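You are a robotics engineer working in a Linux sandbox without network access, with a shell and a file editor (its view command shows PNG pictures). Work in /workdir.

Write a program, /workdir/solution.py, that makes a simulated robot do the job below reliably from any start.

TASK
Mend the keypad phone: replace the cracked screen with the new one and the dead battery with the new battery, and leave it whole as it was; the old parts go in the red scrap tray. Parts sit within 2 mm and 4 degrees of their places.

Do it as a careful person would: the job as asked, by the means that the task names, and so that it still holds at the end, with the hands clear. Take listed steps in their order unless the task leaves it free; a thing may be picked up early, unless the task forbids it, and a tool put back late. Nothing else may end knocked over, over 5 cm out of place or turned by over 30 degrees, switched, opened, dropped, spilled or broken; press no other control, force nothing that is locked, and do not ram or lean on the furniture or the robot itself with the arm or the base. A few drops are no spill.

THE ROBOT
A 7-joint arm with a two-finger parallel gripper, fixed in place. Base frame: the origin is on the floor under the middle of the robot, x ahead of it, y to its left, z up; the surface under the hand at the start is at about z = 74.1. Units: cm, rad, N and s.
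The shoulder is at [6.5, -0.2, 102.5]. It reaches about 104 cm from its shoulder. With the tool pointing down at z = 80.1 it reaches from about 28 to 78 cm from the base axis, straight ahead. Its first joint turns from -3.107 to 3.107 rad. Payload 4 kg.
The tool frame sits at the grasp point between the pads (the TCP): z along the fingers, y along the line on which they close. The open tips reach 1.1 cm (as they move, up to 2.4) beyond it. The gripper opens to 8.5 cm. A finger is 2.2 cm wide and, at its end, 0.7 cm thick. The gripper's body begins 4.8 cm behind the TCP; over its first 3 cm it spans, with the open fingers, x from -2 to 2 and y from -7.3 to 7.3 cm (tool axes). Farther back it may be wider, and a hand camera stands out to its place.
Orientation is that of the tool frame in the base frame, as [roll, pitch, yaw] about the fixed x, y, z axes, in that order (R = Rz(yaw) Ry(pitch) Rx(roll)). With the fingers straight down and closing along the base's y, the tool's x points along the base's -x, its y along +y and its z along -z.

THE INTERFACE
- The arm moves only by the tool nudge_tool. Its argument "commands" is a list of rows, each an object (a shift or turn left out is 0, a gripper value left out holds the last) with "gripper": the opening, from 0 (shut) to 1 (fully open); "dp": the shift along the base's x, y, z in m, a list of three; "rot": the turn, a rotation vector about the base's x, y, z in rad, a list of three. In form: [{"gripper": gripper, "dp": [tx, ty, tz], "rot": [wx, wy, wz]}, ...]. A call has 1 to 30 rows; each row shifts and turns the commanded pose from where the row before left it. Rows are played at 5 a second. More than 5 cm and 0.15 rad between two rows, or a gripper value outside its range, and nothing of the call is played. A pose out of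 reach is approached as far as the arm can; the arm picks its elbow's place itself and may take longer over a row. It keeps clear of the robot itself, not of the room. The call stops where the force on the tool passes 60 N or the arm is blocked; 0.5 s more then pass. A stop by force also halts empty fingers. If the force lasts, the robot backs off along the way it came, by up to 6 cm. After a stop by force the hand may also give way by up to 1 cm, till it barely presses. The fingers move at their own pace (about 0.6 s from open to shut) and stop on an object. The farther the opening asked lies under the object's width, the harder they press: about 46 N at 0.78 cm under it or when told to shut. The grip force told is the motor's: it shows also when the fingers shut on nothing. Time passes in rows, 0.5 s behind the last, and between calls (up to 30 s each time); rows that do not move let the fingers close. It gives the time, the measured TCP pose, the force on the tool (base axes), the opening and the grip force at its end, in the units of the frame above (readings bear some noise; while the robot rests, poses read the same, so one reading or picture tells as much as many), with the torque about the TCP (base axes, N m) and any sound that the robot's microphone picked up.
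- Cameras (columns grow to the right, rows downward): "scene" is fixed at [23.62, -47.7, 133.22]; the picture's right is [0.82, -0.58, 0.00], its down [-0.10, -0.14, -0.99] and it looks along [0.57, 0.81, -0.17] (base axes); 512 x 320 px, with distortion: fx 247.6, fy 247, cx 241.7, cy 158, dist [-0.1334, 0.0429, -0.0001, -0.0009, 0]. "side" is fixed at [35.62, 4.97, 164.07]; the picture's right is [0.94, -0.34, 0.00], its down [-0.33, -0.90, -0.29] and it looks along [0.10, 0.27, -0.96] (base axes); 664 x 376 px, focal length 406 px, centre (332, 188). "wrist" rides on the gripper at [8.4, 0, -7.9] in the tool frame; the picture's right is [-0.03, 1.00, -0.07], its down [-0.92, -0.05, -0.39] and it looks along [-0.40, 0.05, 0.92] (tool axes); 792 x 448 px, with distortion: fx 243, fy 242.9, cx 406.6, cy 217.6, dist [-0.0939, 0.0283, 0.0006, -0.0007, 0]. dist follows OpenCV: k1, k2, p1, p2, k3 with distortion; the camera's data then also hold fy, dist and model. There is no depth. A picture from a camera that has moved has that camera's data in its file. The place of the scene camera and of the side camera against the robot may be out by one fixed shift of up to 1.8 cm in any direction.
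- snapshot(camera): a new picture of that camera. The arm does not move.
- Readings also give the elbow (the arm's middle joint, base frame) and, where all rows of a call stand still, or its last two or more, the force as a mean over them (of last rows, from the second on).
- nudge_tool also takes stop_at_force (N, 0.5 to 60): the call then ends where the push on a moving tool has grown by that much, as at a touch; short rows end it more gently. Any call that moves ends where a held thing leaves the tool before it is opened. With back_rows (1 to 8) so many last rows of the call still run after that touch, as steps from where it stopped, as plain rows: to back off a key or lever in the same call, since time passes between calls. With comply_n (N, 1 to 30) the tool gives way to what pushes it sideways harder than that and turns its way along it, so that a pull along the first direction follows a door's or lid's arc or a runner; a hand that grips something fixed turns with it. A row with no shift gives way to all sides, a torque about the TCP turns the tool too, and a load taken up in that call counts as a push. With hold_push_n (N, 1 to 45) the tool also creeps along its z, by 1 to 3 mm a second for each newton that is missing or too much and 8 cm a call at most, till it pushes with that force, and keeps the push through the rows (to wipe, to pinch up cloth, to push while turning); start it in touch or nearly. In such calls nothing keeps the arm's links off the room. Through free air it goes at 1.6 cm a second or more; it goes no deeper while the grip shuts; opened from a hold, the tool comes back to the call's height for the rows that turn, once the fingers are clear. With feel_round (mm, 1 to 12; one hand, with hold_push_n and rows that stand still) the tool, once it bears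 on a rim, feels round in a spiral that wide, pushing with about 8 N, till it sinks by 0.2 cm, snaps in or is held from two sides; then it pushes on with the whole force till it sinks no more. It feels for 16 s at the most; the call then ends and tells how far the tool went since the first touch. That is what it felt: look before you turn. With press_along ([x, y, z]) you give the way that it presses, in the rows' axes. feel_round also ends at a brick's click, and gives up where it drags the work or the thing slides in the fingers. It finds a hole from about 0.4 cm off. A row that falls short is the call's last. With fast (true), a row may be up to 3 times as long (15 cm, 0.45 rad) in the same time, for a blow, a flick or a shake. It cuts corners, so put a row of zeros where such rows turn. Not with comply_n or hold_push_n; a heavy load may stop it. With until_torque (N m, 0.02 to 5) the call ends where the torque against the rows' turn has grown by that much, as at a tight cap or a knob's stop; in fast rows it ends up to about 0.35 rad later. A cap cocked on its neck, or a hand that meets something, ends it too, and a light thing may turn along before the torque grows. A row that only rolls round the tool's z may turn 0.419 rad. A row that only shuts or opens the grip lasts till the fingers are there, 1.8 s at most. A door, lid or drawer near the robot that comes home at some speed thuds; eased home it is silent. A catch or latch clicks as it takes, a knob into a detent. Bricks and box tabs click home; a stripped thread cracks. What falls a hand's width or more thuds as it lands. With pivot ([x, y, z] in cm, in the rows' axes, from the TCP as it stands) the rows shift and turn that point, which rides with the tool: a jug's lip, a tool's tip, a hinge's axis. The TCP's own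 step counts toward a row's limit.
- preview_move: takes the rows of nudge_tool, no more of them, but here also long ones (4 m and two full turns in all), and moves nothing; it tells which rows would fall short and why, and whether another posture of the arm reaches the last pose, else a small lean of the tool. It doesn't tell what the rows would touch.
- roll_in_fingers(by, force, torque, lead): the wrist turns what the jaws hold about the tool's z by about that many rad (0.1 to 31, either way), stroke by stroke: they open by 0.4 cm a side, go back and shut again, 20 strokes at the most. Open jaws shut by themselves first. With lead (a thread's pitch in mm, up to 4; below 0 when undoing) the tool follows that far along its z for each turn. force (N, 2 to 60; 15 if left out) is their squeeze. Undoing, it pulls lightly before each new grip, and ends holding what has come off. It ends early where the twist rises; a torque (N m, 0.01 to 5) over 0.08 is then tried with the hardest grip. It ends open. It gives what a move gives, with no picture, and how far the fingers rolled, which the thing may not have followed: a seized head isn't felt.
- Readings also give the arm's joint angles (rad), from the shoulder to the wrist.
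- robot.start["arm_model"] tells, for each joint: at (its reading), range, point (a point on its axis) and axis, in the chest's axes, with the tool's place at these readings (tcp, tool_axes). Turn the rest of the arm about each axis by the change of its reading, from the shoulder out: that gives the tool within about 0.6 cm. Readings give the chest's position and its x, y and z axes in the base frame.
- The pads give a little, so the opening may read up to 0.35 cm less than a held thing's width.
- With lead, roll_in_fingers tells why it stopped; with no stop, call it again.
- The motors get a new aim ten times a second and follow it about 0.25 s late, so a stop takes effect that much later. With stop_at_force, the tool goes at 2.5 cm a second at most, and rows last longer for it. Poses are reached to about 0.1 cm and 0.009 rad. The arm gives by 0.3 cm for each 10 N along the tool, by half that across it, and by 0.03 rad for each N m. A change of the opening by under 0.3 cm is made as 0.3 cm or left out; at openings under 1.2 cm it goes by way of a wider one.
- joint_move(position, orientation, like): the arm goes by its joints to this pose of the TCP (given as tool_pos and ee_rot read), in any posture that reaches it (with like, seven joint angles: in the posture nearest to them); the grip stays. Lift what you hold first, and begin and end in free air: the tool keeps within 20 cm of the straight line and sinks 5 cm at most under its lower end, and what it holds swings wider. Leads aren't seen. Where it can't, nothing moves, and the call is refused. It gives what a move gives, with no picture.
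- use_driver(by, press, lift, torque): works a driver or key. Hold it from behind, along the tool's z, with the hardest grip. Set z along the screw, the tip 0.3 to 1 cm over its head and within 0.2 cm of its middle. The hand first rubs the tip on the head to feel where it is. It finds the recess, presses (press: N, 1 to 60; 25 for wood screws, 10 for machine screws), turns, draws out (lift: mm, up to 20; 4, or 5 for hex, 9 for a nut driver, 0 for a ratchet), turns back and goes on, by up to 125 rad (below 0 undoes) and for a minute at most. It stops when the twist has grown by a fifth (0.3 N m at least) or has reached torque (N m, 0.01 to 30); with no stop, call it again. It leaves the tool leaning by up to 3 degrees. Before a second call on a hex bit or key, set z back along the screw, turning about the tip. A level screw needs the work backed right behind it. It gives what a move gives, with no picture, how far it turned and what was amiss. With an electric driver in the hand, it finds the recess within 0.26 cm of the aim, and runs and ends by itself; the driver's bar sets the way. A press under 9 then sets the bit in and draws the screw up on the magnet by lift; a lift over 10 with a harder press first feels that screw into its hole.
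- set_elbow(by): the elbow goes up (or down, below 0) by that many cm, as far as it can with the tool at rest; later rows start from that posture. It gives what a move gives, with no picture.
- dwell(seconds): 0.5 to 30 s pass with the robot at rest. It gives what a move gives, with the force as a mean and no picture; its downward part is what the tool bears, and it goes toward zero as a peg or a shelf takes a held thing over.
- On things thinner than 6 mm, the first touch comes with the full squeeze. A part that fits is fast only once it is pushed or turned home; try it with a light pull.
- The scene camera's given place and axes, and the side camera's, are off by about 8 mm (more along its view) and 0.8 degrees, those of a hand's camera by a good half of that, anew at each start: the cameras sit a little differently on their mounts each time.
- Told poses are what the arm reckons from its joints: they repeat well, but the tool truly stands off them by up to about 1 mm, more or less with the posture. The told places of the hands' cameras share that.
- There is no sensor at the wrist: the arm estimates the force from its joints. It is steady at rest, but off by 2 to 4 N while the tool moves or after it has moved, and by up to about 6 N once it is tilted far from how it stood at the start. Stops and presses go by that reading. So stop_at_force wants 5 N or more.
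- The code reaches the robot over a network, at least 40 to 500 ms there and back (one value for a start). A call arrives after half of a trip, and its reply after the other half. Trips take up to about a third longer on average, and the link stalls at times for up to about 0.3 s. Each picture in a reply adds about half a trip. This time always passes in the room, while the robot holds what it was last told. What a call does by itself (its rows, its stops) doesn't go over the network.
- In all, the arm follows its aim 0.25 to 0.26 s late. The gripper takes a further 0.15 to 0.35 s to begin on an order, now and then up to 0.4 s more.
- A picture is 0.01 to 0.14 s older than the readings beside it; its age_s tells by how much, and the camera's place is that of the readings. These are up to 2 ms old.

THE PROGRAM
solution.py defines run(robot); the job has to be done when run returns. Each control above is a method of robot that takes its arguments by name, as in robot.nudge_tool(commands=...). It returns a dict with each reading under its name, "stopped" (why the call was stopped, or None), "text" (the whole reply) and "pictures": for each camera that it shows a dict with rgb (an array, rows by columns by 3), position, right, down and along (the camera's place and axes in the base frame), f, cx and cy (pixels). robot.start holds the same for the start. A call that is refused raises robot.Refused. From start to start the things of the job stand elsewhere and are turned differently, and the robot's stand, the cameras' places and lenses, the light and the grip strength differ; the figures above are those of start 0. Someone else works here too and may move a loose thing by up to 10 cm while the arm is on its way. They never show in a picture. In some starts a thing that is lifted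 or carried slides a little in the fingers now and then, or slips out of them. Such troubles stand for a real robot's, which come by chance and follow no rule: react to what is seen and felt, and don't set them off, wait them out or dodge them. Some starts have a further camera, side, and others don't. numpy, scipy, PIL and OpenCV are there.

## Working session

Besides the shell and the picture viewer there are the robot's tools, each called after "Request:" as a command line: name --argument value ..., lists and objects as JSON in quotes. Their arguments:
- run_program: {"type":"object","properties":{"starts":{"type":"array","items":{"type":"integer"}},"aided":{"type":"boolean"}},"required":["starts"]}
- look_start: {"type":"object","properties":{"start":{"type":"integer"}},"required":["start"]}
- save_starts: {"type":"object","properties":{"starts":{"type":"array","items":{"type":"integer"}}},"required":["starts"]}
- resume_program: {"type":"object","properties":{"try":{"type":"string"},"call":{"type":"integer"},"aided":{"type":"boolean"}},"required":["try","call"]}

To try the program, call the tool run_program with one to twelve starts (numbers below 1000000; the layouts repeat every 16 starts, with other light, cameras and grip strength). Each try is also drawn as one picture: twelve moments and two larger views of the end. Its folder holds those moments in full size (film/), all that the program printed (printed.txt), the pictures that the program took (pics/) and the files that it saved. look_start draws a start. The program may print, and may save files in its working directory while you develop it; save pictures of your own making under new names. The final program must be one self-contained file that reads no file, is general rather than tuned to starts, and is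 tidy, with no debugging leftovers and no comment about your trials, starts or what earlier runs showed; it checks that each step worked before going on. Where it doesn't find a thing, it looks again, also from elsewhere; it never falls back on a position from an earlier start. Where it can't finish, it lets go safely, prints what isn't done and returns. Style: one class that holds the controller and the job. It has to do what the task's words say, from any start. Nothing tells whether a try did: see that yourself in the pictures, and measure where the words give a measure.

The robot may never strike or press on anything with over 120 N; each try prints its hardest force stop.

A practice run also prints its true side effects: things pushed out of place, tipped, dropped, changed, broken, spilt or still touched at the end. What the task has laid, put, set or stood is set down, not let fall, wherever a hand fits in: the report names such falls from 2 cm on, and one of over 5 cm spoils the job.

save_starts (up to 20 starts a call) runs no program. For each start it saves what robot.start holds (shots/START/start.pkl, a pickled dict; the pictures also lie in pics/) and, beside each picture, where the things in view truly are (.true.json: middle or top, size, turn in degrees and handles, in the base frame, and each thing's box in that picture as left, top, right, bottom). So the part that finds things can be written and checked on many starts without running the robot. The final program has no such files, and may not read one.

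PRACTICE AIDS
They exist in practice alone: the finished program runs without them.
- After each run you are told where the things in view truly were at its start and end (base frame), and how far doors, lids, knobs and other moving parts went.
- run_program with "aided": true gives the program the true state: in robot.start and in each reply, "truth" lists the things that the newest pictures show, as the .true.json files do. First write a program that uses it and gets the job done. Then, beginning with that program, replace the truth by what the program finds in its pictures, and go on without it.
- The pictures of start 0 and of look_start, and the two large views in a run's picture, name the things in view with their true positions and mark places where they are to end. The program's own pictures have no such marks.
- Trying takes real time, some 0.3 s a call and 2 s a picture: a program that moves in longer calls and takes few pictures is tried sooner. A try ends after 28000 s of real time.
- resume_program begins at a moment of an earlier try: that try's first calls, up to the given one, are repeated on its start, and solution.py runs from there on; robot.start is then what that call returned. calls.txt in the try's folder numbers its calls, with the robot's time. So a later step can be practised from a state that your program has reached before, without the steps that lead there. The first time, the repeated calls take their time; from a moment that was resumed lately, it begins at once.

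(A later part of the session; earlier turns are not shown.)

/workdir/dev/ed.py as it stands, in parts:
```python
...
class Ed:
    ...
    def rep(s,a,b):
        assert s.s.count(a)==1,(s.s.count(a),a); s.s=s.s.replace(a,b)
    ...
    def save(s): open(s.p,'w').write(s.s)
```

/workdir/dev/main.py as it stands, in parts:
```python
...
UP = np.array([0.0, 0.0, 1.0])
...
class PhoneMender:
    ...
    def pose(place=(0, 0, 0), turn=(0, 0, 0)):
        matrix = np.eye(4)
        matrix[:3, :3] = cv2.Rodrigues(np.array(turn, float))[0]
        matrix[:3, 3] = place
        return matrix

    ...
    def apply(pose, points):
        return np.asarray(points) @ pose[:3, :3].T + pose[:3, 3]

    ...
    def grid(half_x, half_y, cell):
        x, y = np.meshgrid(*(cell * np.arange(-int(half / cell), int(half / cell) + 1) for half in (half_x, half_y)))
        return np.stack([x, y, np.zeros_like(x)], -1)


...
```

```bash
cd /workdir/dev && sed -n 700,1100p main.py
```

```text
        fits = [self.fit(model, views, self.pose(start[:3, 3], UP * self.heading(start)), (1, 1, 0.5, 0, 0, 0.3), reaches)
                for start in (seed, free[1])]
        # Things mostly lie level, so a tilted pose has to fit clearly better; tiny parts don't show their tilt.
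        score, pose = max(fits, key=lambda fit: fit[0])
        if free[0] > score + 0.03 and model.size[0] > 2:
            score, pose = free
        points, likeness = self.apply(pose, model.face * self.scale), 0
        for view in views:
            seen = self.visible(view, points)
            if seen.mean() > 0.6:
                shown, expected = self.tones(self.colours(view, points[None, seen]))[0], model.face_tones[seen]
                shown, expected = (tones - tones.mean(0) * (1, 0, 0) for tones in (shown, expected))
                likeness = max(likeness, (shown * expected).sum() / (norm(shown) * norm(expected) + 1e-9))
        return score * min(1, likeness / 0.7), pose

    def fit(self, model, views, pose, spread=(1, 1, 0.5, 0.15, 0.15, 0.3), reaches=(0.4, 0.3, 0.2, 0.12, 0.12)):
        """Moves the model until its edges lie on those in the views; gives their agreement and the pose."""
        for reach in reaches:
            matches = [match for match in (self.match(model, view, pose, reach) for view in views) if match]
            if not matches:
                return 0.0, pose
            pose = self.solve(matches, pose, spread, 10 * reach)
        return np.concatenate([match.agreement for match in matches]).mean(), pose

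    def match(self, model, view, pose, reach):
        """Finds, for each edge point in sight, the picture's edge within reach across it."""
        points, normals = self.apply(pose, model.points * self.scale), model.normals @ pose[:3, :3].T
        rays = view.pose[:3, 3] - points
        wall_in_sight = (rays * normals).sum(1) / norm(rays, axis=1) * model.wall * model.size[2] > 0.04
        use = np.flatnonzero(self.visible(view, points) & ~(model.rim & wall_in_sight))
        if len(use) < 0.2 * len(points):
            return None
        points, normals = points[use], normals[use]
        pixels = self.project(view, points)
        along = self.project(view, points + 0.1 * np.cross(pose[:3, 2], normals)) - pixels
        outward = self.project(view, points + 0.1 * normals) - pixels
        across = along[:, ::-1] * (1, -1) / norm(along, axis=1, keepdims=True)
        across *= np.sign((across * outward).sum(1, keepdims=True))
        pixels_per_cm = 10 * np.median(norm(outward, axis=1))
        span = np.clip(reach * pixels_per_cm, 2, 40)
        offsets = 0.5 * np.arange(-int(2 * span) - 2, int(2 * span) + 3)
        lines = pixels[:, None] + offsets[:, None] * across[:, None]
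        profiles = np.mean([self.sample(view.rgb, lines + k * along[:, None]) for k in (-1, -0.5, 0, 0.5, 1)], axis=0)
        slopes = cv2.GaussianBlur(np.gradient(profiles, 0.5, axis=1), (7, 1), 1.2)
        response = np.where(model.rim[use, None], norm(slopes, axis=2), (slopes * model.steps[use, None]).sum(2))
        left, middle, right = response[:, :-2], response[:, 1:-1], response[:, 2:]
        peaks = np.where((middle > left) & (middle >= right) & (middle > 0), middle, 0)
        best = np.arange(len(use)), (peaks * np.exp(-(offsets[1:-1] / span) ** 2)).argmax(1)
        fraction = (right - left)[best] / np.maximum((2 * middle - left - right)[best], 1e-6)
        found = offsets[1:-1][best[1]] + 0.25 * np.clip(fraction, -1, 1)
        weight = peaks[best] ** 2 / (peaks[best] ** 2 + 9)
        return SimpleNamespace(view=view, points=model.points[use], across=across, weight=weight,
                               pixels=pixels + found[:, None] * across,
                               agreement=weight * np.exp(-0.5 * found ** 2 / (1 + (0.04 * pixels_per_cm) ** 2)))

    def solve(self, matches, pose, spread, outlier_pixels):
        """Robust least squares on matched edges.

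        The spread tells how far each unknown may go: the part's shift and turn, and after those
        the camera's shift and turn and the scale. What has no spread stays as it is.
        """
        spread = np.pad(np.array(spread, float), (0, 13 - len(spread)))
        free = np.flatnonzero(spread)
        weight = np.concatenate([match.weight for match in matches])

        def changed(x):
            return pose @ self.pose(x[:3], x[3:6]), self.camera_fix @ self.pose(x[6:9], x[9:12]), self.scale * (1 + x[12])

        def errors(x):
            moved, fix, scale = changed(x)
            return np.concatenate([((self.project(match.view, self.apply(moved, match.points * scale), fix)
                                     - match.pixels) * match.across).sum(1) for match in matches])

        x = np.zeros(13)
        for _ in range(4):
            error = errors(x)
            slopes = np.stack([(errors(x + 1e-4 * np.eye(13)[k]) - error) / 1e-4 for k in free])
            weighted = slopes * weight / (1 + (error / outlier_pixels) ** 2)
            x[free] -= np.linalg.solve(weighted @ slopes.T + np.diag(spread[free] ** -2),
                                       weighted @ error + x[free] / spread[free] ** 2)
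        moved, self.camera_fix, self.scale = changed(x)
        return moved

    # ------------------------------------------------------------------ pictures

    def look(self, target, height, lean, yaw=None):
        self.travel(self.viewpoint(target, height, lean, yaw), OPEN)
        return self.snapshot()

    def viewpoint(self, target, height, lean=0.3, yaw=None):
        """A tool pose that aims the camera at the target, with the fingertips that high over the mat."""
        yaw = self.azimuth(target) if yaw is None else yaw
        for change in (0, 0.12, -0.12, 0.25, -0.25, 0.4, -0.4, 0):
            tool = self.hand((0, 0, self.mat_z + height + 1.3), yaw, lean + change)
            camera = tool @ self.mount
            aimed = camera[:3, 3] + camera[:3, 2] * (target[2] - camera[2, 3]) / camera[2, 2]
            tool[:2, 3] = (target - aimed)[:2]
            if self.reachable(tool):
                break
        return tool

    def snapshot(self):
        self.move(self.aim)
        return self.make_view(self.robot.snapshot(camera="wrist")["pictures"]["wrist"])

    def make_view(self, picture):
        axes = Rotation.from_matrix(np.column_stack([picture["right"], picture["down"], picture["along"]]))
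        rgb = picture["rgb"].astype(np.float32) * self.gains
        return SimpleNamespace(
            rgb=rgb, smooth=cv2.GaussianBlur(rgb, (0, 0), 0.8), pose=self.pose(picture["position"], axes.as_rotvec()),
            focal=np.array([picture["f"], picture.get("fy", picture["f"])]), centre=(picture["cx"], picture["cy"]),
            distortion=picture.get("dist", [0] * 5), tool=self.tool, gap=self.gap)

    def project(self, view, points, fix=None):
        local = self.apply(inv(view.pose @ (self.camera_fix if fix is None else fix)), points)
        x, y = np.moveaxis(local[..., :2] / np.maximum(local[..., 2:], 0.01), -1, 0)
        k1, k2, p1, p2, k3 = view.distortion
        r2 = np.minimum(x * x + y * y, 3.0)
        radial = 1 + r2 * (k1 + r2 * (k2 + r2 * k3))
        return np.stack([x * radial + 2 * p1 * x * y + p2 * (r2 + 2 * x * x),
                         y * radial + 2 * p2 * x * y + p1 * (r2 + 2 * y * y)], -1) * view.focal + view.centre

    def in_picture(self, view, points):
        rays, pixels = points - view.pose[:3, 3], self.project(view, points)
        inside = (pixels > 4) & (pixels < np.array(view.rgb.shape[1::-1]) - 5)
        return inside.all(-1) & (rays @ view.pose[:3, 2] > 0.55 * norm(rays, axis=-1))

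    def visible(self, view, points):
        """Which points are in the wrist camera's picture and not behind the gripper."""
        seen = self.in_picture(view, points)
        eye, local = (inv(view.tool) @ view.pose @ self.camera_fix)[:3, 3], self.apply(inv(view.tool), points)
        tip, half = self.tip_length(view.gap), view.gap / 2
        for x in (-1.2, -0.4, 0.4, 1.2):
            share = (eye[0] - x) / np.maximum(eye[0] - local[..., 0], 0.01)
            y, z = abs(eye[1] + share * (local[..., 1] - eye[1])), eye[2] + share * (local[..., 2] - eye[2])
            inner = np.interp(z, (-4.4, -4.2, tip - 3.4), (-1, half - 1.6, half - 0.1))
            outer = half + np.interp(z, (tip - 6, tip - 4, tip - 2.5, tip), (7, 3.4, 1.7, 1.0))
            seen &= ~((share < 1) & (z < tip + 0.2) & (y > inner) & (y < outer))
        return seen

    def colours(self, view, points, blur=None):
        return self.sample(cv2.GaussianBlur(view.rgb, (0, 0), blur) if blur else view.smooth, self.project(view, points))

    @staticmethod
    def sample(image, pixels):
        return cv2.remap(image, pixels.astype(np.float32), None, cv2.INTER_LINEAR, borderMode=cv2.BORDER_REPLICATE)

    @staticmethod
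    def tones(rgb):
        """Brightness, red against blue, and green against both."""
        return (rgb @ np.array([[0.33, 1.2, -0.8], [0.33, 0, 1.6], [0.33, -1.2, -0.8]])).astype(np.float32)

    @staticmethod
    def tint(rgb):
        """Green and blue against red; shade leaves it as it is."""
        return np.log((rgb[..., 1:] + 8) / (rgb[..., :1] + 8))

    # ------------------------------------------------------------------ the arm

    def read(self, reply):
        self.tool = self.pose(reply["tool_pos"], Rotation.from_euler("xyz", reply["ee_rot"]).as_rotvec())
        self.gap, self.squeeze = reply["finger_gap"], reply["finger_force"]
        self.force, self.report = reply["force"], reply["text"]
        self.sounds += str(reply.get("heard") or "")

    def play(self, rows, **options):
        """Plays the rows; tells whether they ran to their end."""
        for first in range(0, len(rows), 30):
            reply = self.robot.nudge_tool(commands=rows[first:first + 30], **options)
            self.read(reply)
            if reply["stopped"] or "out of reach" in self.report:
                self.aim = self.tool.copy()
                return False
        return True

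    def face(self, azimuth):
        """Brings the hand high over the mat's near edge, with its camera on the far side."""
        place = self.apply(self.pose(self.shoulder, UP * azimuth), (40, 0, 10))
        tool = self.pose(turn=UP * (azimuth - self.azimuth(self.tool[:3, 3]))) @ self.tool
        tool[:3, 3] = place
        self.move(tool, OPEN)
        self.aim = self.hand(place, azimuth, 0.4)
        self.read(self.robot.joint_move(position=place.tolist(), like=[float(azimuth), 0, 0, 1.7, 0, 1.0, 0],
                                        orientation=Rotation.from_matrix(self.aim[:3, :3]).as_euler("xyz").tolist()))

    def move(self, goal, opening=None, step=4.0, **options):
        """Goes straight to the pose; tells whether it got there."""
        shift, turn = self.difference(self.aim, goal)
        count = int(max(norm(shift) / step, norm(turn) / 0.13)) + 1
        rows = [{"dp": (shift / count / 100).tolist(), "rot": (turn / count).tolist()} for _ in range(count)]
        if opening is not None:
            rows[0]["gripper"] = float(np.clip(opening / OPEN, 0, 1))
        self.aim = goal.copy()
        if self.play(rows, **options):
            return True
        # Empty fingers that come off what they pressed on are also reported as losing it.
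        return self.held is None and "left the tool" in self.report and self.move(goal, opening, step, **options)

    def travel(self, goal, opening):
        """Takes the empty hand up, across over the phone's top, and down to the pose."""
        clear = self.mat_z + 7 + self.tip_length(min(opening, self.gap))
        if self.aim[2, 3] < clear - 0.3:
            self.move(self.raised(self.aim, clear - self.aim[2, 3]))
        self.move(self.raised(goal, max(0, clear - goal[2, 3])), opening)
        if goal[2, 3] < clear:
            self.move(goal, step=1.5)

    def settle(self, goal):
        """Goes to the pose and corrects what the joints' friction leaves over."""
        for _ in range(6):
            self.move(goal, step=0.5)
            shift, turn = self.difference(goal, self.tool)
            if (norm(shift[:2]) < 0.025 and abs(shift[2]) < 0.05 and norm(turn) < 0.005) or norm(shift) > 0.4:
                return
            self.aim = self.pose(turn=0.5 * turn) @ goal
            self.aim[:3, 3] = goal[:3, 3] + 0.6 * shift

    def touch_down(self, depth):
        """Sinks in small steps until something bears the hand; tells whether it did."""
        for _ in range(int(depth / 0.15)):
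            before = self.tool[2, 3]
            if not self.move(self.raised(self.aim, -0.15)) or (self.lag() > 0.18 and before - self.tool[2, 3] < 0.05):
                return True
        return False

    def set_opening(self, *openings):
        self.play([{"gripper": float(np.clip(opening / OPEN, 0, 1))} for opening in openings] + [{}, {}])

    def lag(self):
        """How far the tool is held up above its aim; it presses with about 30 N for each cm."""
        return self.tool[2, 3] - self.aim[2, 3]

    def reachable(self, tool):
        """Whether the arm gets there and a little higher, without straightening or twisting itself far."""
        wrist = tool[:3, 3] - HAND * tool[:3, 2] - self.shoulder
        distance = norm(wrist)
        if distance < 28 or norm(wrist + 3 * UP) > 72.3 or np.cos(self.heading(tool) - self.azimuth(tool[:3, 3])) < -0.3:
            return False
        forearm = np.arcsin(wrist[2] / distance) - np.arccos(
            (distance ** 2 + FOREARM ** 2 - UPPER_ARM ** 2) / (2 * distance * FOREARM))
        return forearm - np.arctan2(tool[2, 2], tool[:2, 2] @ wrist[:2] / norm(wrist[:2])) > 0.3

    @staticmethod
    def tip_length(opening):
        """How far the fingertips reach beyond the grasp point at that opening."""
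        return np.sqrt(5.71 ** 2 - (opening / 2 - 0.49) ** 2) - 3.22

    # ------------------------------------------------------------------ geometry

    def hand(self, place, yaw, lean=0.0):
        """The tool pointing down with its camera toward the yaw; a lean swings the fingers that way."""
        return self.pose(place, UP * yaw) @ self.pose(turn=(0, -lean, 0)) @ self.pose(turn=(np.pi, 0, 0))

    def over_holder(self, points, margin=0.0):
        return (abs(self.apply(inv(self.phone), points)[..., :2]) < np.add((9.5, 4.7), margin)).all(-1)

    def misfit(self, part, pose, goal):
        """How far the part's corners lie from where they belong, along each of the goal's axes."""
        return abs(self.apply(inv(goal) @ pose, self.corners(part)) - self.corners(part)).max(0)

    @staticmethod
    def corners(part):
        return np.array(list(product((-0.5, 0.5), (-0.5, 0.5), (0,)))) * part.size

    def azimuth(self, point):
        return np.arctan2(point[1] - self.shoulder[1], point[0] - self.shoulder[0])

    def raised(self, pose, height):
        return self.pose(UP * height) @ pose

    @staticmethod
    def heading(pose):
        return np.arctan2(pose[1, 0], pose[0, 0])

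    @staticmethod
    def pose(place=(0, 0, 0), turn=(0, 0, 0)):
        matrix = np.eye(4)
        matrix[:3, :3] = cv2.Rodrigues(np.array(turn, float))[0]
        matrix[:3, 3] = place
        return matrix

    @staticmethod
    def apply(pose, points):
        return np.asarray(points) @ pose[:3, :3].T + pose[:3, 3]

    @staticmethod
    def difference(start, end):
        return end[:3, 3] - start[:3, 3], Rotation.from_matrix(end[:3, :3] @ start[:3, :3].T).as_rotvec()

    @staticmethod
    def grid(half_x, half_y, cell):
        x, y = np.meshgrid(*(cell * np.arange(-int(half / cell), int(half / cell) + 1) for half in (half_x, half_y)))
        return np.stack([x, y, np.zeros_like(x)], -1)


def run(robot):
    PhoneMender(robot).mend()
```

```bash
cd /workdir/dev && cp main.py main_033.py && cat ed.py wrap.py mk.py && python - <<'E'
from ed import Ed
e=Ed()
e.rep('''            length, width, _ = extent = abs(frame[:3, :3]) @ part.size
''','''            length, width, height = abs(frame[:3, :3]) @ part.size
''')
e.rep('''            side = self.apply(inv(tool) @ part.pose @ frame, (self.grid(0.5, 0.5, 0.05)[..., [0, 2, 1]] + UP / 2) * extent)
''','''            side = self.grid(length / 2, height / 2, 0.04)[..., [0, 2, 1]] + UP * height / 2
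            side = self.apply(inv(tool) @ part.pose @ frame, side)
''')
e.rep('(2.2, -0.7), 2.1)','(1.9, -0.7), 2.1)')
e.rep('BOARD_ON_COVER = (5.75, 0, 1.73)','BOARD_ON_COVER = (5.95, 0, 1.73)')
e.rep('''        """Whether the fingers would meet the holder, the phone from its side, or a neighbour of the part."""
        beside = tool[2, 3] < self.phone[2, 3] + 1.2
        blocks = [(self.phone, (8.5, 2.9 * self.scale, 1.9 if beside else -0.3))]
''','''        """Whether the fingers would meet the holder, the phone's side or clips, or a neighbour of the part."""
        beside = tool[2, 3] < self.phone[2, 3] + 1.2
        blocks = [(self.phone, (8.5, 2.9 * self.scale, 1.9 if beside else -0.3))]
        if part.name == "board":
            blocks.append((self.phone @ self.pose((4.1 * self.scale, 0, 0)), np.multiply((0.7, 3.2, 1.2), self.scale)))
''')
e.save()
E
python mk.py; df -h /workdir | tail -1; ls /workdir/runs | tail -15
```

```text
P='/workdir/dev/main.py'
class Ed:
    def __init__(s,p=P): s.p=p; s.s=open(p).read()
    def rep(s,a,b):
        assert s.s.count(a)==1,(s.s.count(a),a); s.s=s.s.replace(a,b)
    def method(s,name,text):
        import re
        a=s.s.index('    def %s('%name)
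        m=re.compile(r'\n\n?(    def |    @|    # ---|def )').search(s.s,a+5)
        s.s=s.s[:a]+text.strip('\n')+s.s[m.start():] if text.strip() else s.s[:a]+s.s[m.start():].lstrip('\n')
    def save(s): open(s.p,'w').write(s.s)

# ---------------------------------------------------------------- development wrapper
import pickle, time, traceback
np.set_printoptions(precision=2, suppress=True, linewidth=220)
def six(T): return None if T is None else np.r_[T[:3,3],Rotation.from_matrix(T[:3,:3]).as_rotvec()]
class Dev(PhoneMender):
    first={}; sc=[]; fits=[]; picks=0; np=0; nv=0; nc=-1; t=0; inject=None
    def __init__(s,robot,state=None):
        s.L=open('log.txt','w'); s.truth={}; s.ev=[]
        if state and 'wrist' not in (robot.start.get('pictures') or {}):
            robot.start['pictures']=robot.snapshot(camera='wrist')['pictures']; s.nc+=1
        super().__init__(robot)
        if state:
            vars(s).update(state); s.list_parts()
    def log(s,*a): print('%4d %4.0f'%(s.nc,s.t),*a,file=s.L,flush=True)
    def event(s,t): s.ev.append(t); s.log('EVENT',t)
    def read(s,o):
        s.nc+=1; s.t=o['time_s']; s.o=o; r=super().read(o)
        if o.get('heard'): s.log('heard',o['heard'],o['force'])
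        if o['stopped'] or 'out of reach' in o['text']:
            if 'left the tool' not in o['text']: s.event('stop@%d %s'%(s.nc,str(o['stopped'] or '        reach')[8:42]))
            elif s.held is not None: s.event('DROP@%d'%s.nc)
            s.log(o['stopped'],o['force'],six(inv(s.phone)@s.tool)[:3] if s.phone is not None else '',o['joint angles'],o['finger_gap'])
        return r
    def snapshot(s):
        s.move(s.aim); o=s.robot.snapshot(camera='wrist'); s.nc+=1
        for t in o.get('truth') or []: s.truth[t['name']]=t|{'n':s.nv}; s.first.setdefault(t['name'],t)
        p=o['pictures']['wrist']; v=s.make_view(p); v.n=s.nv
        w=SimpleNamespace(**vars(v)); w.smooth=None; w.rgb=cv2.imencode('.png',p['rgb'])[1]; w.gains=s.gains; w.truth=o.get('truth'); w.held=s.held; w.call=s.nc
        pickle.dump(w,open('v%03d.pkl'%s.nv,'wb')); s.nv+=1
        return v
    def state(s): return {k:getattr(s,k) for k in 'camera_fix scale mat_z mat_tint phone gains mount shoulder tray map'.split()}|{'poses':{n:p.pose for n,p in s.parts.items()}}
    def calibrate(s,*a):
        r=super().calibrate(*a); s.log('calibrate',r,'scale %.3f'%s.scale,six(s.camera_fix),six(s.phone),'f',a[1].focal[0])
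        if not r: s.event('calibration failed')
        return r
    def touch_cover(s):
        r=super().touch_cover(); s.log('touch_cover dz %.3f'%(r-1.73*s.scale-s.phone[2,3]),s.o['force']); return r
    def recognise(s,part,views,seed):
        r=super().recognise(part,views,seed); s.sc.append(r[0]); return r
    def inspect(s,part,guess):
        s.sc=[]; r=super().inspect(part,guess)
        t=s.truth.get({'cover':'front cover','board':'main board'}.get(part.name,part.name))
        seat=s.phone@s.pose(np.multiply(PARTS[part.name][1],s.scale))
        s.log('inspect',part.name,r,'views',[v.n for v in s.close_views],'first %.2f best %.2f'%(s.sc[0],max(s.sc)),*(['seat' if s.over_holder(part.pose[:3,3]) else 'out',np.array2string(six(inv(seat)@part.pose),precision=3),'h %.2f'%(part.pose[2,3]-s.mat_z),'moved',six(inv(guess)@part.pose)[:3]] if r else []),
              *(['true',s.apply(part.pose,UP*part.size[2]/2)-t['centre'],t['tilt']] if r and t and t['n']>=s.nv-3 else []))
        if not r and max(s.sc)>0: s.event('miss '+part.name)
        return r
    def pick(s,part,g):
        s.picks+=1; s.log('grasp',part.name,np.array(g.option),'cost %.1f'%g.cost,six(g.pose@s.pose(turn=(-np.pi,0,0)))); n=len(part.missed)
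        r=super().pick(part,g); s.log('pick',part.name,r,'view',s.nv-1,'gap-w %.2f'%(s.gap-g.width),'ff',s.o['finger_force'],'lag %.2f'%s.lag(),s.o['force'])
        if not r: s.event(('pick failed ' if len(part.missed)>n else 'gone ')+part.name)
        return r
    def carry(s,part,g):
        s.log('carry',part.name,'to',six(inv(s.phone)@g))
        r=super().carry(part,g)
        if not r: s.event('carry failed '+part.name)
        return r
    def drag(s,part,goal):
        s.event('drag '+part.name); return super().drag(part,goal)
    def fit(s,*a,**k):
        r=super().fit(*a,**k); s.fits.append(r); return r
    def measure_held(s,part):
        s.fits=[]; h=s.held; r=super().measure_held(part); b=max(s.fits,key=lambda f:f[0]); f=s.fits[0]
        s.log('held',part.name,'view',s.nv-1,'first %.2f'%f[0],six(inv(s.tool@h)@f[1]),'best %.2f'%b[0],six(inv(s.tool@h)@b[1]))
        if s.held is not h: s.event('slid %s %s'%(part.name,six(inv(h)@s.held)[[0,2,4]].round(2)))
        return r
    def probe(s,tool):
        r=super().probe(tool); s.np+=1; s.log('  peck',six(inv(s.ins)@s.tool@s.held),s.o['force']); return r
    def insert(s,part):
        s.ins=part.seat; s.np=0; r=super().insert(part); s.log('insert',part.name)
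        if s.np>1: s.event('pecks %s %d'%(part.name,s.np))
        return r
    def set_down(s,part,spot):
        r=super().set_down(part,spot); s.log('set_down',part.name,six(inv(spot)@s.tool@s.held),s.o['force']); return r
def place(d,**k):
    for n,p in k.items(): d.parts[n.replace('_',' ')].pose=d.phone@d.pose(p[:3],(0,0,p[3] if len(p)>3 else 0))
def guarded(d,f):
    t=time.process_time()
    try: f()
    except Exception: print(traceback.format_exc()[-600:],file=d.L); print(traceback.format_exc()[-150:])
    for a,b in [(n,n) for n in ('front cover','main board','keypad','microphone','earpiece')]+[('new screen','cracked screen'),('new battery','dead battery')]:
        p,q=d.truth.get(a),d.first.get(b)
        if p and q and f==d.mend and (abs(np.subtract(p['centre'],q['centre'])).max()>0.15 or abs(p['yaw']-q['yaw'])>2.5 or p['tilt']>1): d.event('BAD %s %s %s %s'%(a,np.subtract(p['centre'],q['centre']),p['yaw']-q['yaw'],p['tilt']))
    pickle.dump(d.state(),open('state.pkl','wb')); d.L.close()
    print('cpu %.0f'%(time.process_time()-t),'picks',d.picks,'|'.join(d.ev)[:600])
def run(robot):
    d=Dev(robot); guarded(d,d.mend)
# usage: mk.py RUN < script  (script defines script(d))
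import sys,base64,glob
s=open('/workdir/dev/main.py').read()+open('/workdir/dev/wrap.py').read()
if len(sys.argv)>1:
    st=open(glob.glob('/workdir/runs/%s/state.pkl'%sys.argv[1])[0],'rb').read()
    import zlib,pickle
    d=pickle.loads(st); d['map']=None; d['tray']=None
    s+='\nimport base64\nSTATE=pickle.loads(base64.b64decode(%r))\n'%base64.b64encode(pickle.dumps(d))+sys.stdin.read()+'\ndef run(robot):\n    d=Dev(robot,STATE); guarded(d,lambda: script(d))\n'
open('/workdir/solution.py','w').write(s)
/dev/vda        252G  5.1G   77G   7% /
030_start65
031_start65
032_start65
033_start100
033_start101
033_start102
033_start103
033_start104
033_start105
033_start106
033_start107
033_start108
033_start109
033_start110
033_start111
```

Request:
run_program --starts '[112,113,114,115,116,117,118,119,120,121,122,123]' --aided true

```text
start 112: the program ran to its end; ended at 593 s after 570 calls; force stops 0; side effects: none; picture: runs/034_start112/film.png
truly, at the start (base frame, cm): new battery middle [53.9, 16.6, 75.3], turned -68.0 degrees; new screen middle [50.8, 23.7, 75.0], turned -68.0 degrees; keypad middle [41.6, 35.1, 78.9], turned -44.0 degrees; front cover middle [43.4, 37.0, 78.4], turned -44.0 degrees; cracked screen middle [44.9, 38.6, 78.7], turned -44.0 degrees; scrap tray top [26.5, 48.9, 74.5], turned 3.0 degrees; spares rest middle [54.9, 21.1, 74.6], turned -69.0 degrees
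truly, at the end (base frame, cm): new battery middle [42.9, 36.5, 77.9], turned -44.0 degrees; new screen middle [45.0, 38.7, 78.7], turned -44.0 degrees; keypad middle [41.6, 35.1, 78.9], turned -44.0 degrees; front cover middle [43.4, 37.0, 78.4], turned -44.0 degrees; cracked screen middle [23.8, 48.9, 74.7], turned 3.0 degrees; dead battery middle [29.5, 49.2, 74.9], turned 3.0 degrees; scrap tray top [26.6, 48.9, 74.5], turned 3.0 degrees; red scrap tray middle [26.6, 48.9, 75.3], turned 3.0 degrees; parts rest middle [36.6, 59.0, 74.6], turned -40.0 degrees; spares rest middle [54.9, 21.1, 74.6], turned -69.0 degrees; leaflet middle [66.0, 50.9, 87.7], turned -49.0 degrees
The phone is mended and the old parts are in the scrap tray.
cpu 51 picks 9 pick failed new screen

start 113: the program ran to its end; ended at 549 s after 536 calls; force stops 0; side effects: none; picture: runs/034_start113/film.png
truly, at the start (base frame, cm): new battery middle [61.7, 34.1, 75.1], turned -26.0 degrees; new screen middle [55.0, 37.4, 75.0], turned -25.0 degrees; keypad middle [51.6, 47.4, 79.0], turned -49.0 degrees; front cover middle [53.7, 49.1, 78.4], turned -49.0 degrees; cracked screen middle [55.3, 50.6, 78.8], turned -49.0 degrees; scrap tray top [38.8, 58.0, 74.5], turned -78.0 degrees; spares rest middle [59.1, 30.4, 74.7], turned -52.0 degrees; red scrap tray middle [38.8, 58.0, 75.4], turned -78.0 degrees
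truly, at the end (base frame, cm): new battery middle [53.1, 48.6, 77.9], turned -49.0 degrees; new screen middle [55.4, 50.6, 78.8], turned -49.0 degrees; keypad middle [51.7, 47.4, 79.0], turned -48.0 degrees; front cover middle [53.7, 49.1, 78.4], turned -49.0 degrees; cracked screen middle [39.4, 55.2, 74.8], turned 11.0 degrees; dead battery middle [38.1, 61.0, 74.9], turned 11.0 degrees; scrap tray top [38.8, 58.0, 74.5], turned -78.0 degrees; red scrap tray middle [38.8, 58.0, 75.4], turned -78.0 degrees; parts rest middle [51.8, 71.2, 74.6], turned -24.0 degrees; spares rest middle [59.1, 30.4, 74.7], turned -52.0 degrees
The phone is mended and the old parts are in the scrap tray.
cpu 48 picks 8

start 114: the program ran to its end; ended at 599 s after 561 calls; force stops 0; side effects: none; picture: runs/034_start114/film.png
truly, at the start (base frame, cm): new battery middle [65.1, 41.0, 74.1], turned -55.0 degrees; new screen middle [61.0, 47.1, 74.8], turned -56.0 degrees; keypad middle [42.3, 51.3, 78.7], turned -44.0 degrees; front cover middle [44.3, 53.4, 78.1], turned -44.0 degrees; cracked screen middle [46.0, 55.1, 78.4], turned -44.0 degrees; scrap tray top [16.1, 66.2, 74.1], turned -34.0 degrees
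truly, at the end (base frame, cm): new battery middle [43.8, 52.8, 77.5], turned -44.0 degrees; new screen middle [46.0, 55.2, 78.4], turned -44.0 degrees; keypad middle [42.3, 51.3, 78.7], turned -44.0 degrees; front cover middle [44.3, 53.4, 78.1], turned -44.0 degrees; cracked screen middle [13.3, 68.1, 74.4], turned -34.0 degrees; dead battery middle [18.6, 64.5, 74.5], turned -34.0 degrees; scrap tray top [16.1, 66.2, 74.1], turned -34.0 degrees; red scrap tray middle [16.1, 66.2, 75.0], turned -34.0 degrees; parts rest middle [33.6, 73.1, 74.2], turned -26.0 degrees
The phone is mended and the old parts are in the scrap tray.
cpu 50 picks 9 DROP@132|carry failed cracked screen

start 115: the program ran to its end; ended at 554 s after 525 calls; force stops 0; side effects: none; picture: runs/034_start115/film.png
truly, at the start (base frame, cm): new battery middle [74.6, 19.9, 74.5], turned -57.0 degrees; new screen middle [70.3, 26.6, 73.3], turned -58.0 degrees; keypad middle [50.2, 41.2, 77.9], turned -54.0 degrees; front cover middle [52.2, 42.7, 77.3], turned -54.0 degrees; cracked screen middle [53.9, 44.0, 77.7], turned -54.0 degrees; scrap tray top [27.9, 60.9, 73.5], turned -51.0 degrees; red scrap tray middle [27.9, 60.9, 74.4], turned -51.0 degrees; parts rest middle [51.5, 61.9, 73.7], turned -62.0 degrees
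truly, at the end (base frame, cm): new battery middle [51.7, 42.3, 76.9], turned -54.0 degrees; new screen middle [53.9, 44.1, 77.7], turned -53.0 degrees; keypad middle [50.2, 41.3, 77.9], turned -54.0 degrees; front cover middle [52.2, 42.7, 77.3], turned -54.0 degrees; cracked screen middle [29.8, 58.6, 73.7], turned -51.0 degrees; dead battery middle [26.1, 63.4, 73.9], turned -52.0 degrees; scrap tray top [27.9, 60.8, 73.5], turned -51.0 degrees; red scrap tray middle [27.9, 60.8, 74.4], turned -51.0 degrees; parts rest middle [51.5, 61.9, 73.7], turned -62.0 degrees
The phone is mended and the old parts are in the scrap tray.
cpu 47 picks 8

start 116: the program ran to its end; ended at 625 s after 536 calls; force stops 0; side effects: none; picture: runs/034_start116/film.png
truly, at the start (base frame, cm): new battery middle [62.1, 7.0, 75.4], turned -56.0 degrees; new screen middle [57.9, 13.2, 76.1], turned -58.0 degrees; keypad middle [45.9, 28.4, 79.7], turned -56.0 degrees; front cover middle [48.0, 29.8, 79.2], turned -56.0 degrees; cracked screen middle [49.8, 31.0, 79.5], turned -56.0 degrees; scrap tray top [25.6, 45.4, 75.4], turned -71.0 degrees; spares rest middle [60.5, 14.3, 75.5], turned -109.0 degrees; parts rest middle [41.2, 48.5, 77.0], turned -82.0 degrees; leaflet middle [75.6, 41.3, 87.7], turned -57.0 degrees; red scrap tray middle [25.6, 45.4, 76.1], turned -71.0 degrees
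truly, at the end (base frame, cm): new battery middle [47.4, 29.4, 78.7], turned -56.0 degrees; new screen middle [49.8, 31.0, 79.5], turned -56.0 degrees; keypad middle [46.0, 28.4, 79.7], turned -56.0 degrees; front cover middle [48.0, 29.8, 79.2], turned -57.0 degrees; cracked screen middle [24.7, 48.2, 75.6], turned 18.0 degrees; dead battery middle [26.5, 42.8, 75.7], turned 18.0 degrees; scrap tray top [25.6, 45.4, 75.4], turned -71.0 degrees; red scrap tray middle [25.6, 45.4, 76.1], turned -71.0 degrees; parts rest middle [41.2, 48.5, 77.0], turned -82.0 degrees
The phone is mended and the old parts are in the scrap tray.
cpu 58 picks 8

start 117: the program ran to its end; ended at 806 s after 532 calls; force stops 0; side effects: none; picture: runs/034_start117/film.png
truly, at the start (base frame, cm): new battery middle [62.3, 20.6, 75.3], turned -35.0 degrees; new screen middle [55.8, 25.0, 74.3], turned -34.0 degrees; keypad middle [42.7, 39.7, 79.0], turned -45.0 degrees; front cover middle [44.8, 41.7, 78.4], turned -45.0 degrees; cracked screen middle [46.5, 43.4, 78.8], turned -45.0 degrees; scrap tray top [27.9, 54.6, 74.5], turned -61.0 degrees; red scrap tray middle [27.9, 54.6, 75.4], turned -61.0 degrees
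truly, at the end (base frame, cm): new battery middle [44.2, 41.1, 77.9], turned -45.0 degrees; new screen middle [46.6, 43.5, 78.8], turned -45.0 degrees; keypad middle [42.8, 39.7, 79.0], turned -45.0 degrees; front cover middle [44.8, 41.7, 78.4], turned -45.0 degrees; cracked screen middle [26.4, 57.3, 74.7], turned -61.0 degrees; dead battery middle [29.3, 52.1, 74.9], turned -61.0 degrees; scrap tray top [27.9, 54.5, 74.5], turned -61.0 degrees; red scrap tray middle [27.9, 54.5, 75.4], turned -61.0 degrees; parts rest middle [36.5, 63.8, 74.6], turned -43.0 degrees; leaflet middle [59.0, 62.5, 86.9], turned -49.0 degrees
The phone is mended and the old parts are in the scrap tray.
cpu 48 picks 8 slid new battery [-0.14 -0.43  0.01]|slid cover [ 0.01 -0.76  0.01]

start 118: the program ran to its end; ended at 651 s after 613 calls; force stops 0; side effects: none; picture: runs/034_start118/film.png
truly, at the start (base frame, cm): new battery middle [57.6, 13.3, 75.3], turned -86.0 degrees; new screen middle [56.9, 21.3, 76.1], turned -86.0 degrees; keypad middle [45.9, 41.3, 79.7], turned -48.0 degrees; front cover middle [47.9, 43.1, 79.2], turned -48.0 degrees; cracked screen middle [49.5, 44.6, 79.5], turned -48.0 degrees; scrap tray top [32.5, 51.7, 75.3], turned -25.0 degrees; spares rest middle [59.2, 18.9, 75.4], turned -34.0 degrees; red scrap tray middle [32.5, 51.7, 76.2], turned -25.0 degrees
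truly, at the end (base frame, cm): new battery middle [47.3, 42.6, 78.7], turned -48.0 degrees; new screen middle [49.5, 44.6, 79.5], turned -48.0 degrees; keypad middle [45.9, 41.3, 79.7], turned -48.0 degrees; front cover middle [47.9, 43.1, 79.2], turned -48.0 degrees; cracked screen middle [35.2, 50.6, 75.5], turned -25.0 degrees; dead battery middle [29.8, 53.1, 75.7], turned -25.0 degrees; scrap tray top [32.5, 51.7, 75.3], turned -25.0 degrees; red scrap tray middle [32.5, 51.7, 76.2], turned -25.0 degrees; parts rest middle [42.5, 63.9, 75.4], turned -48.0 degrees; spares rest middle [59.2, 19.0, 75.4], turned -34.0 degrees
The phone is mended and the old parts are in the scrap tray.
cpu 56 picks 10 DROP@294|carry failed new battery

start 119: the program ran to its end; ended at 548 s after 539 calls; force stops 0; side effects: none; picture: runs/034_start119/film.png
truly, at the start (base frame, cm): new battery middle [64.5, 14.7, 73.6], turned -60.0 degrees; new screen middle [60.7, 21.5, 73.4], turned -60.0 degrees; keypad middle [51.5, 39.4, 78.0], turned -48.0 degrees; front cover middle [53.4, 41.2, 77.5], turned -48.0 degrees; cracked screen middle [55.0, 42.7, 77.8], turned -48.0 degrees; scrap tray top [33.5, 60.7, 73.6], turned -47.0 degrees; red scrap tray middle [33.5, 60.7, 74.5], turned -47.0 degrees
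truly, at the end (base frame, cm): new battery middle [52.9, 40.7, 77.0], turned -48.0 degrees; new screen middle [55.0, 42.7, 77.8], turned -48.0 degrees; keypad middle [51.4, 39.5, 78.0], turned -48.0 degrees; front cover middle [53.4, 41.2, 77.5], turned -47.0 degrees; cracked screen middle [35.6, 58.6, 73.8], turned -48.0 degrees; dead battery middle [31.6, 63.0, 74.0], turned -48.0 degrees; scrap tray top [33.5, 60.7, 73.6], turned -47.0 degrees; red scrap tray middle [33.5, 60.7, 74.5], turned -47.0 degrees; parts rest middle [44.4, 66.2, 73.7], turned -55.0 degrees; leaflet middle [68.3, 63.8, 86.0], turned -45.0 degrees
The phone is mended and the old parts are in the scrap tray.
cpu 46 picks 8

start 120: the program ran to its end; ended at 566 s after 520 calls; force stops 0; side effects: none; picture: runs/034_start120/film.png
truly, at the start (base frame, cm): new battery middle [47.0, 22.5, 74.4], turned -22.0 degrees; new screen middle [39.6, 25.4, 75.2], turned -22.0 degrees; keypad middle [36.9, 37.8, 78.9], turned -45.0 degrees; front cover middle [38.9, 39.8, 78.3], turned -45.0 degrees; cracked screen middle [40.6, 41.4, 78.7], turned -45.0 degrees; scrap tray top [13.6, 55.8, 74.4], turned -31.0 degrees; red scrap tray middle [13.6, 55.8, 75.2], turned -31.0 degrees
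truly, at the end (base frame, cm): new battery middle [38.4, 39.2, 77.8], turned -45.0 degrees; new screen middle [40.6, 41.5, 78.7], turned -45.0 degrees; keypad middle [36.9, 37.8, 78.9], turned -45.0 degrees; front cover middle [38.9, 39.8, 78.3], turned -45.0 degrees; cracked screen middle [16.2, 54.3, 74.6], turned -32.0 degrees; dead battery middle [11.0, 57.6, 74.8], turned -32.0 degrees; scrap tray top [13.6, 55.8, 74.4], turned -31.0 degrees; red scrap tray middle [13.6, 55.8, 75.2], turned -31.0 degrees; parts rest middle [33.7, 56.7, 74.4], turned -64.0 degrees; spares rest middle [44.2, 29.5, 74.5], turned 29.0 degrees
The phone is mended and the old parts are in the scrap tray.
cpu 45 picks 8

start 121: the program ran to its end; ended at 624 s after 570 calls; force stops 0; side effects: none; picture: runs/034_start121/film.png
truly, at the start (base frame, cm): new battery middle [58.1, 21.0, 74.9], turned -34.0 degrees; new screen middle [50.1, 27.3, 75.0], turned -16.0 degrees; keypad middle [45.3, 36.4, 78.6], turned -43.0 degrees; front cover middle [47.0, 38.3, 78.1], turned -43.0 degrees; cracked screen middle [48.5, 39.9, 78.4], turned -43.0 degrees; scrap tray top [30.4, 42.4, 74.3], turned 1.0 degrees; red scrap tray middle [30.4, 42.4, 75.2], turned 1.0 degrees; parts rest middle [34.6, 60.6, 74.4], turned -36.0 degrees
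truly, at the end (base frame, cm): new battery middle [46.5, 37.8, 77.6], turned -43.0 degrees; new screen middle [48.5, 40.0, 78.4], turned -43.0 degrees; keypad middle [45.2, 36.5, 78.6], turned -43.0 degrees; front cover middle [47.0, 38.3, 78.1], turned -43.0 degrees; cracked screen middle [33.4, 42.5, 74.5], turned 1.0 degrees; dead battery middle [27.5, 42.5, 74.7], turned 1.0 degrees; scrap tray top [30.4, 42.4, 74.3], turned 1.0 degrees; red scrap tray middle [30.4, 42.4, 75.2], turned 1.0 degrees; spares rest middle [52.6, 26.6, 74.3], turned -20.0 degrees; parts rest middle [34.6, 60.6, 74.4], turned -36.0 degrees
The phone is mended and the old parts are in the scrap tray.
cpu 52 picks 9 pick failed earpiece

start 122: the program ran to its end; ended at 584 s after 548 calls; force stops 0; side effects: none; picture: runs/034_start122/film.png
truly, at the start (base frame, cm): new battery middle [72.8, 9.9, 75.6], turned -71.0 degrees; new screen middle [70.1, 17.5, 74.4], turned -71.0 degrees; keypad middle [64.4, 27.6, 79.1], turned -58.0 degrees; front cover middle [66.8, 29.2, 78.5], turned -58.0 degrees; cracked screen middle [68.9, 30.5, 78.9], turned -58.0 degrees; scrap tray top [51.9, 42.7, 74.5], turned -24.0 degrees
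truly, at the end (base frame, cm): 
The phone is mended and the old parts are in the scrap tray.
cpu 45 picks 8 BAD front cover [ 13.3 -28.2  -3.4] 0.0 0

start 123: the program ran to its end; ended at 552 s after 539 calls; force stops 0; side effects: none; picture: runs/034_start123/film.png
truly, at the start (base frame, cm): new battery middle [59.7, 48.1, 75.4], turned -55.0 degrees; new screen middle [55.0, 54.4, 75.4], turned -54.0 degrees; keypad middle [38.0, 46.6, 78.9], turned -32.0 degrees; front cover middle [39.4, 48.8, 78.4], turned -32.0 degrees; cracked screen middle [40.6, 50.6, 78.7], turned -32.0 degrees; scrap tray top [19.0, 49.5, 74.5], turned -52.0 degrees; red scrap tray middle [19.0, 49.5, 75.3], turned -52.0 degrees
truly, at the end (base frame, cm): new battery middle [39.0, 48.1, 77.9], turned -32.0 degrees; new screen middle [40.6, 50.6, 78.7], turned -33.0 degrees; keypad middle [38.0, 46.6, 78.9], turned -33.0 degrees; front cover middle [39.4, 48.8, 78.4], turned -32.0 degrees; cracked screen middle [20.9, 47.1, 74.7], turned -52.0 degrees; dead battery middle [17.0, 51.7, 74.9], turned -52.0 degrees; scrap tray top [19.0, 49.5, 74.5], turned -52.0 degrees; red scrap tray middle [19.0, 49.5, 75.3], turned -52.0 degrees; parts rest middle [27.0, 73.1, 74.7], turned -63.0 degrees; spares rest middle [56.1, 51.4, 74.6], turned -69.0 degrees
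The phone is mended and the old parts are in the scrap tray.
cpu 47 picks 8
```

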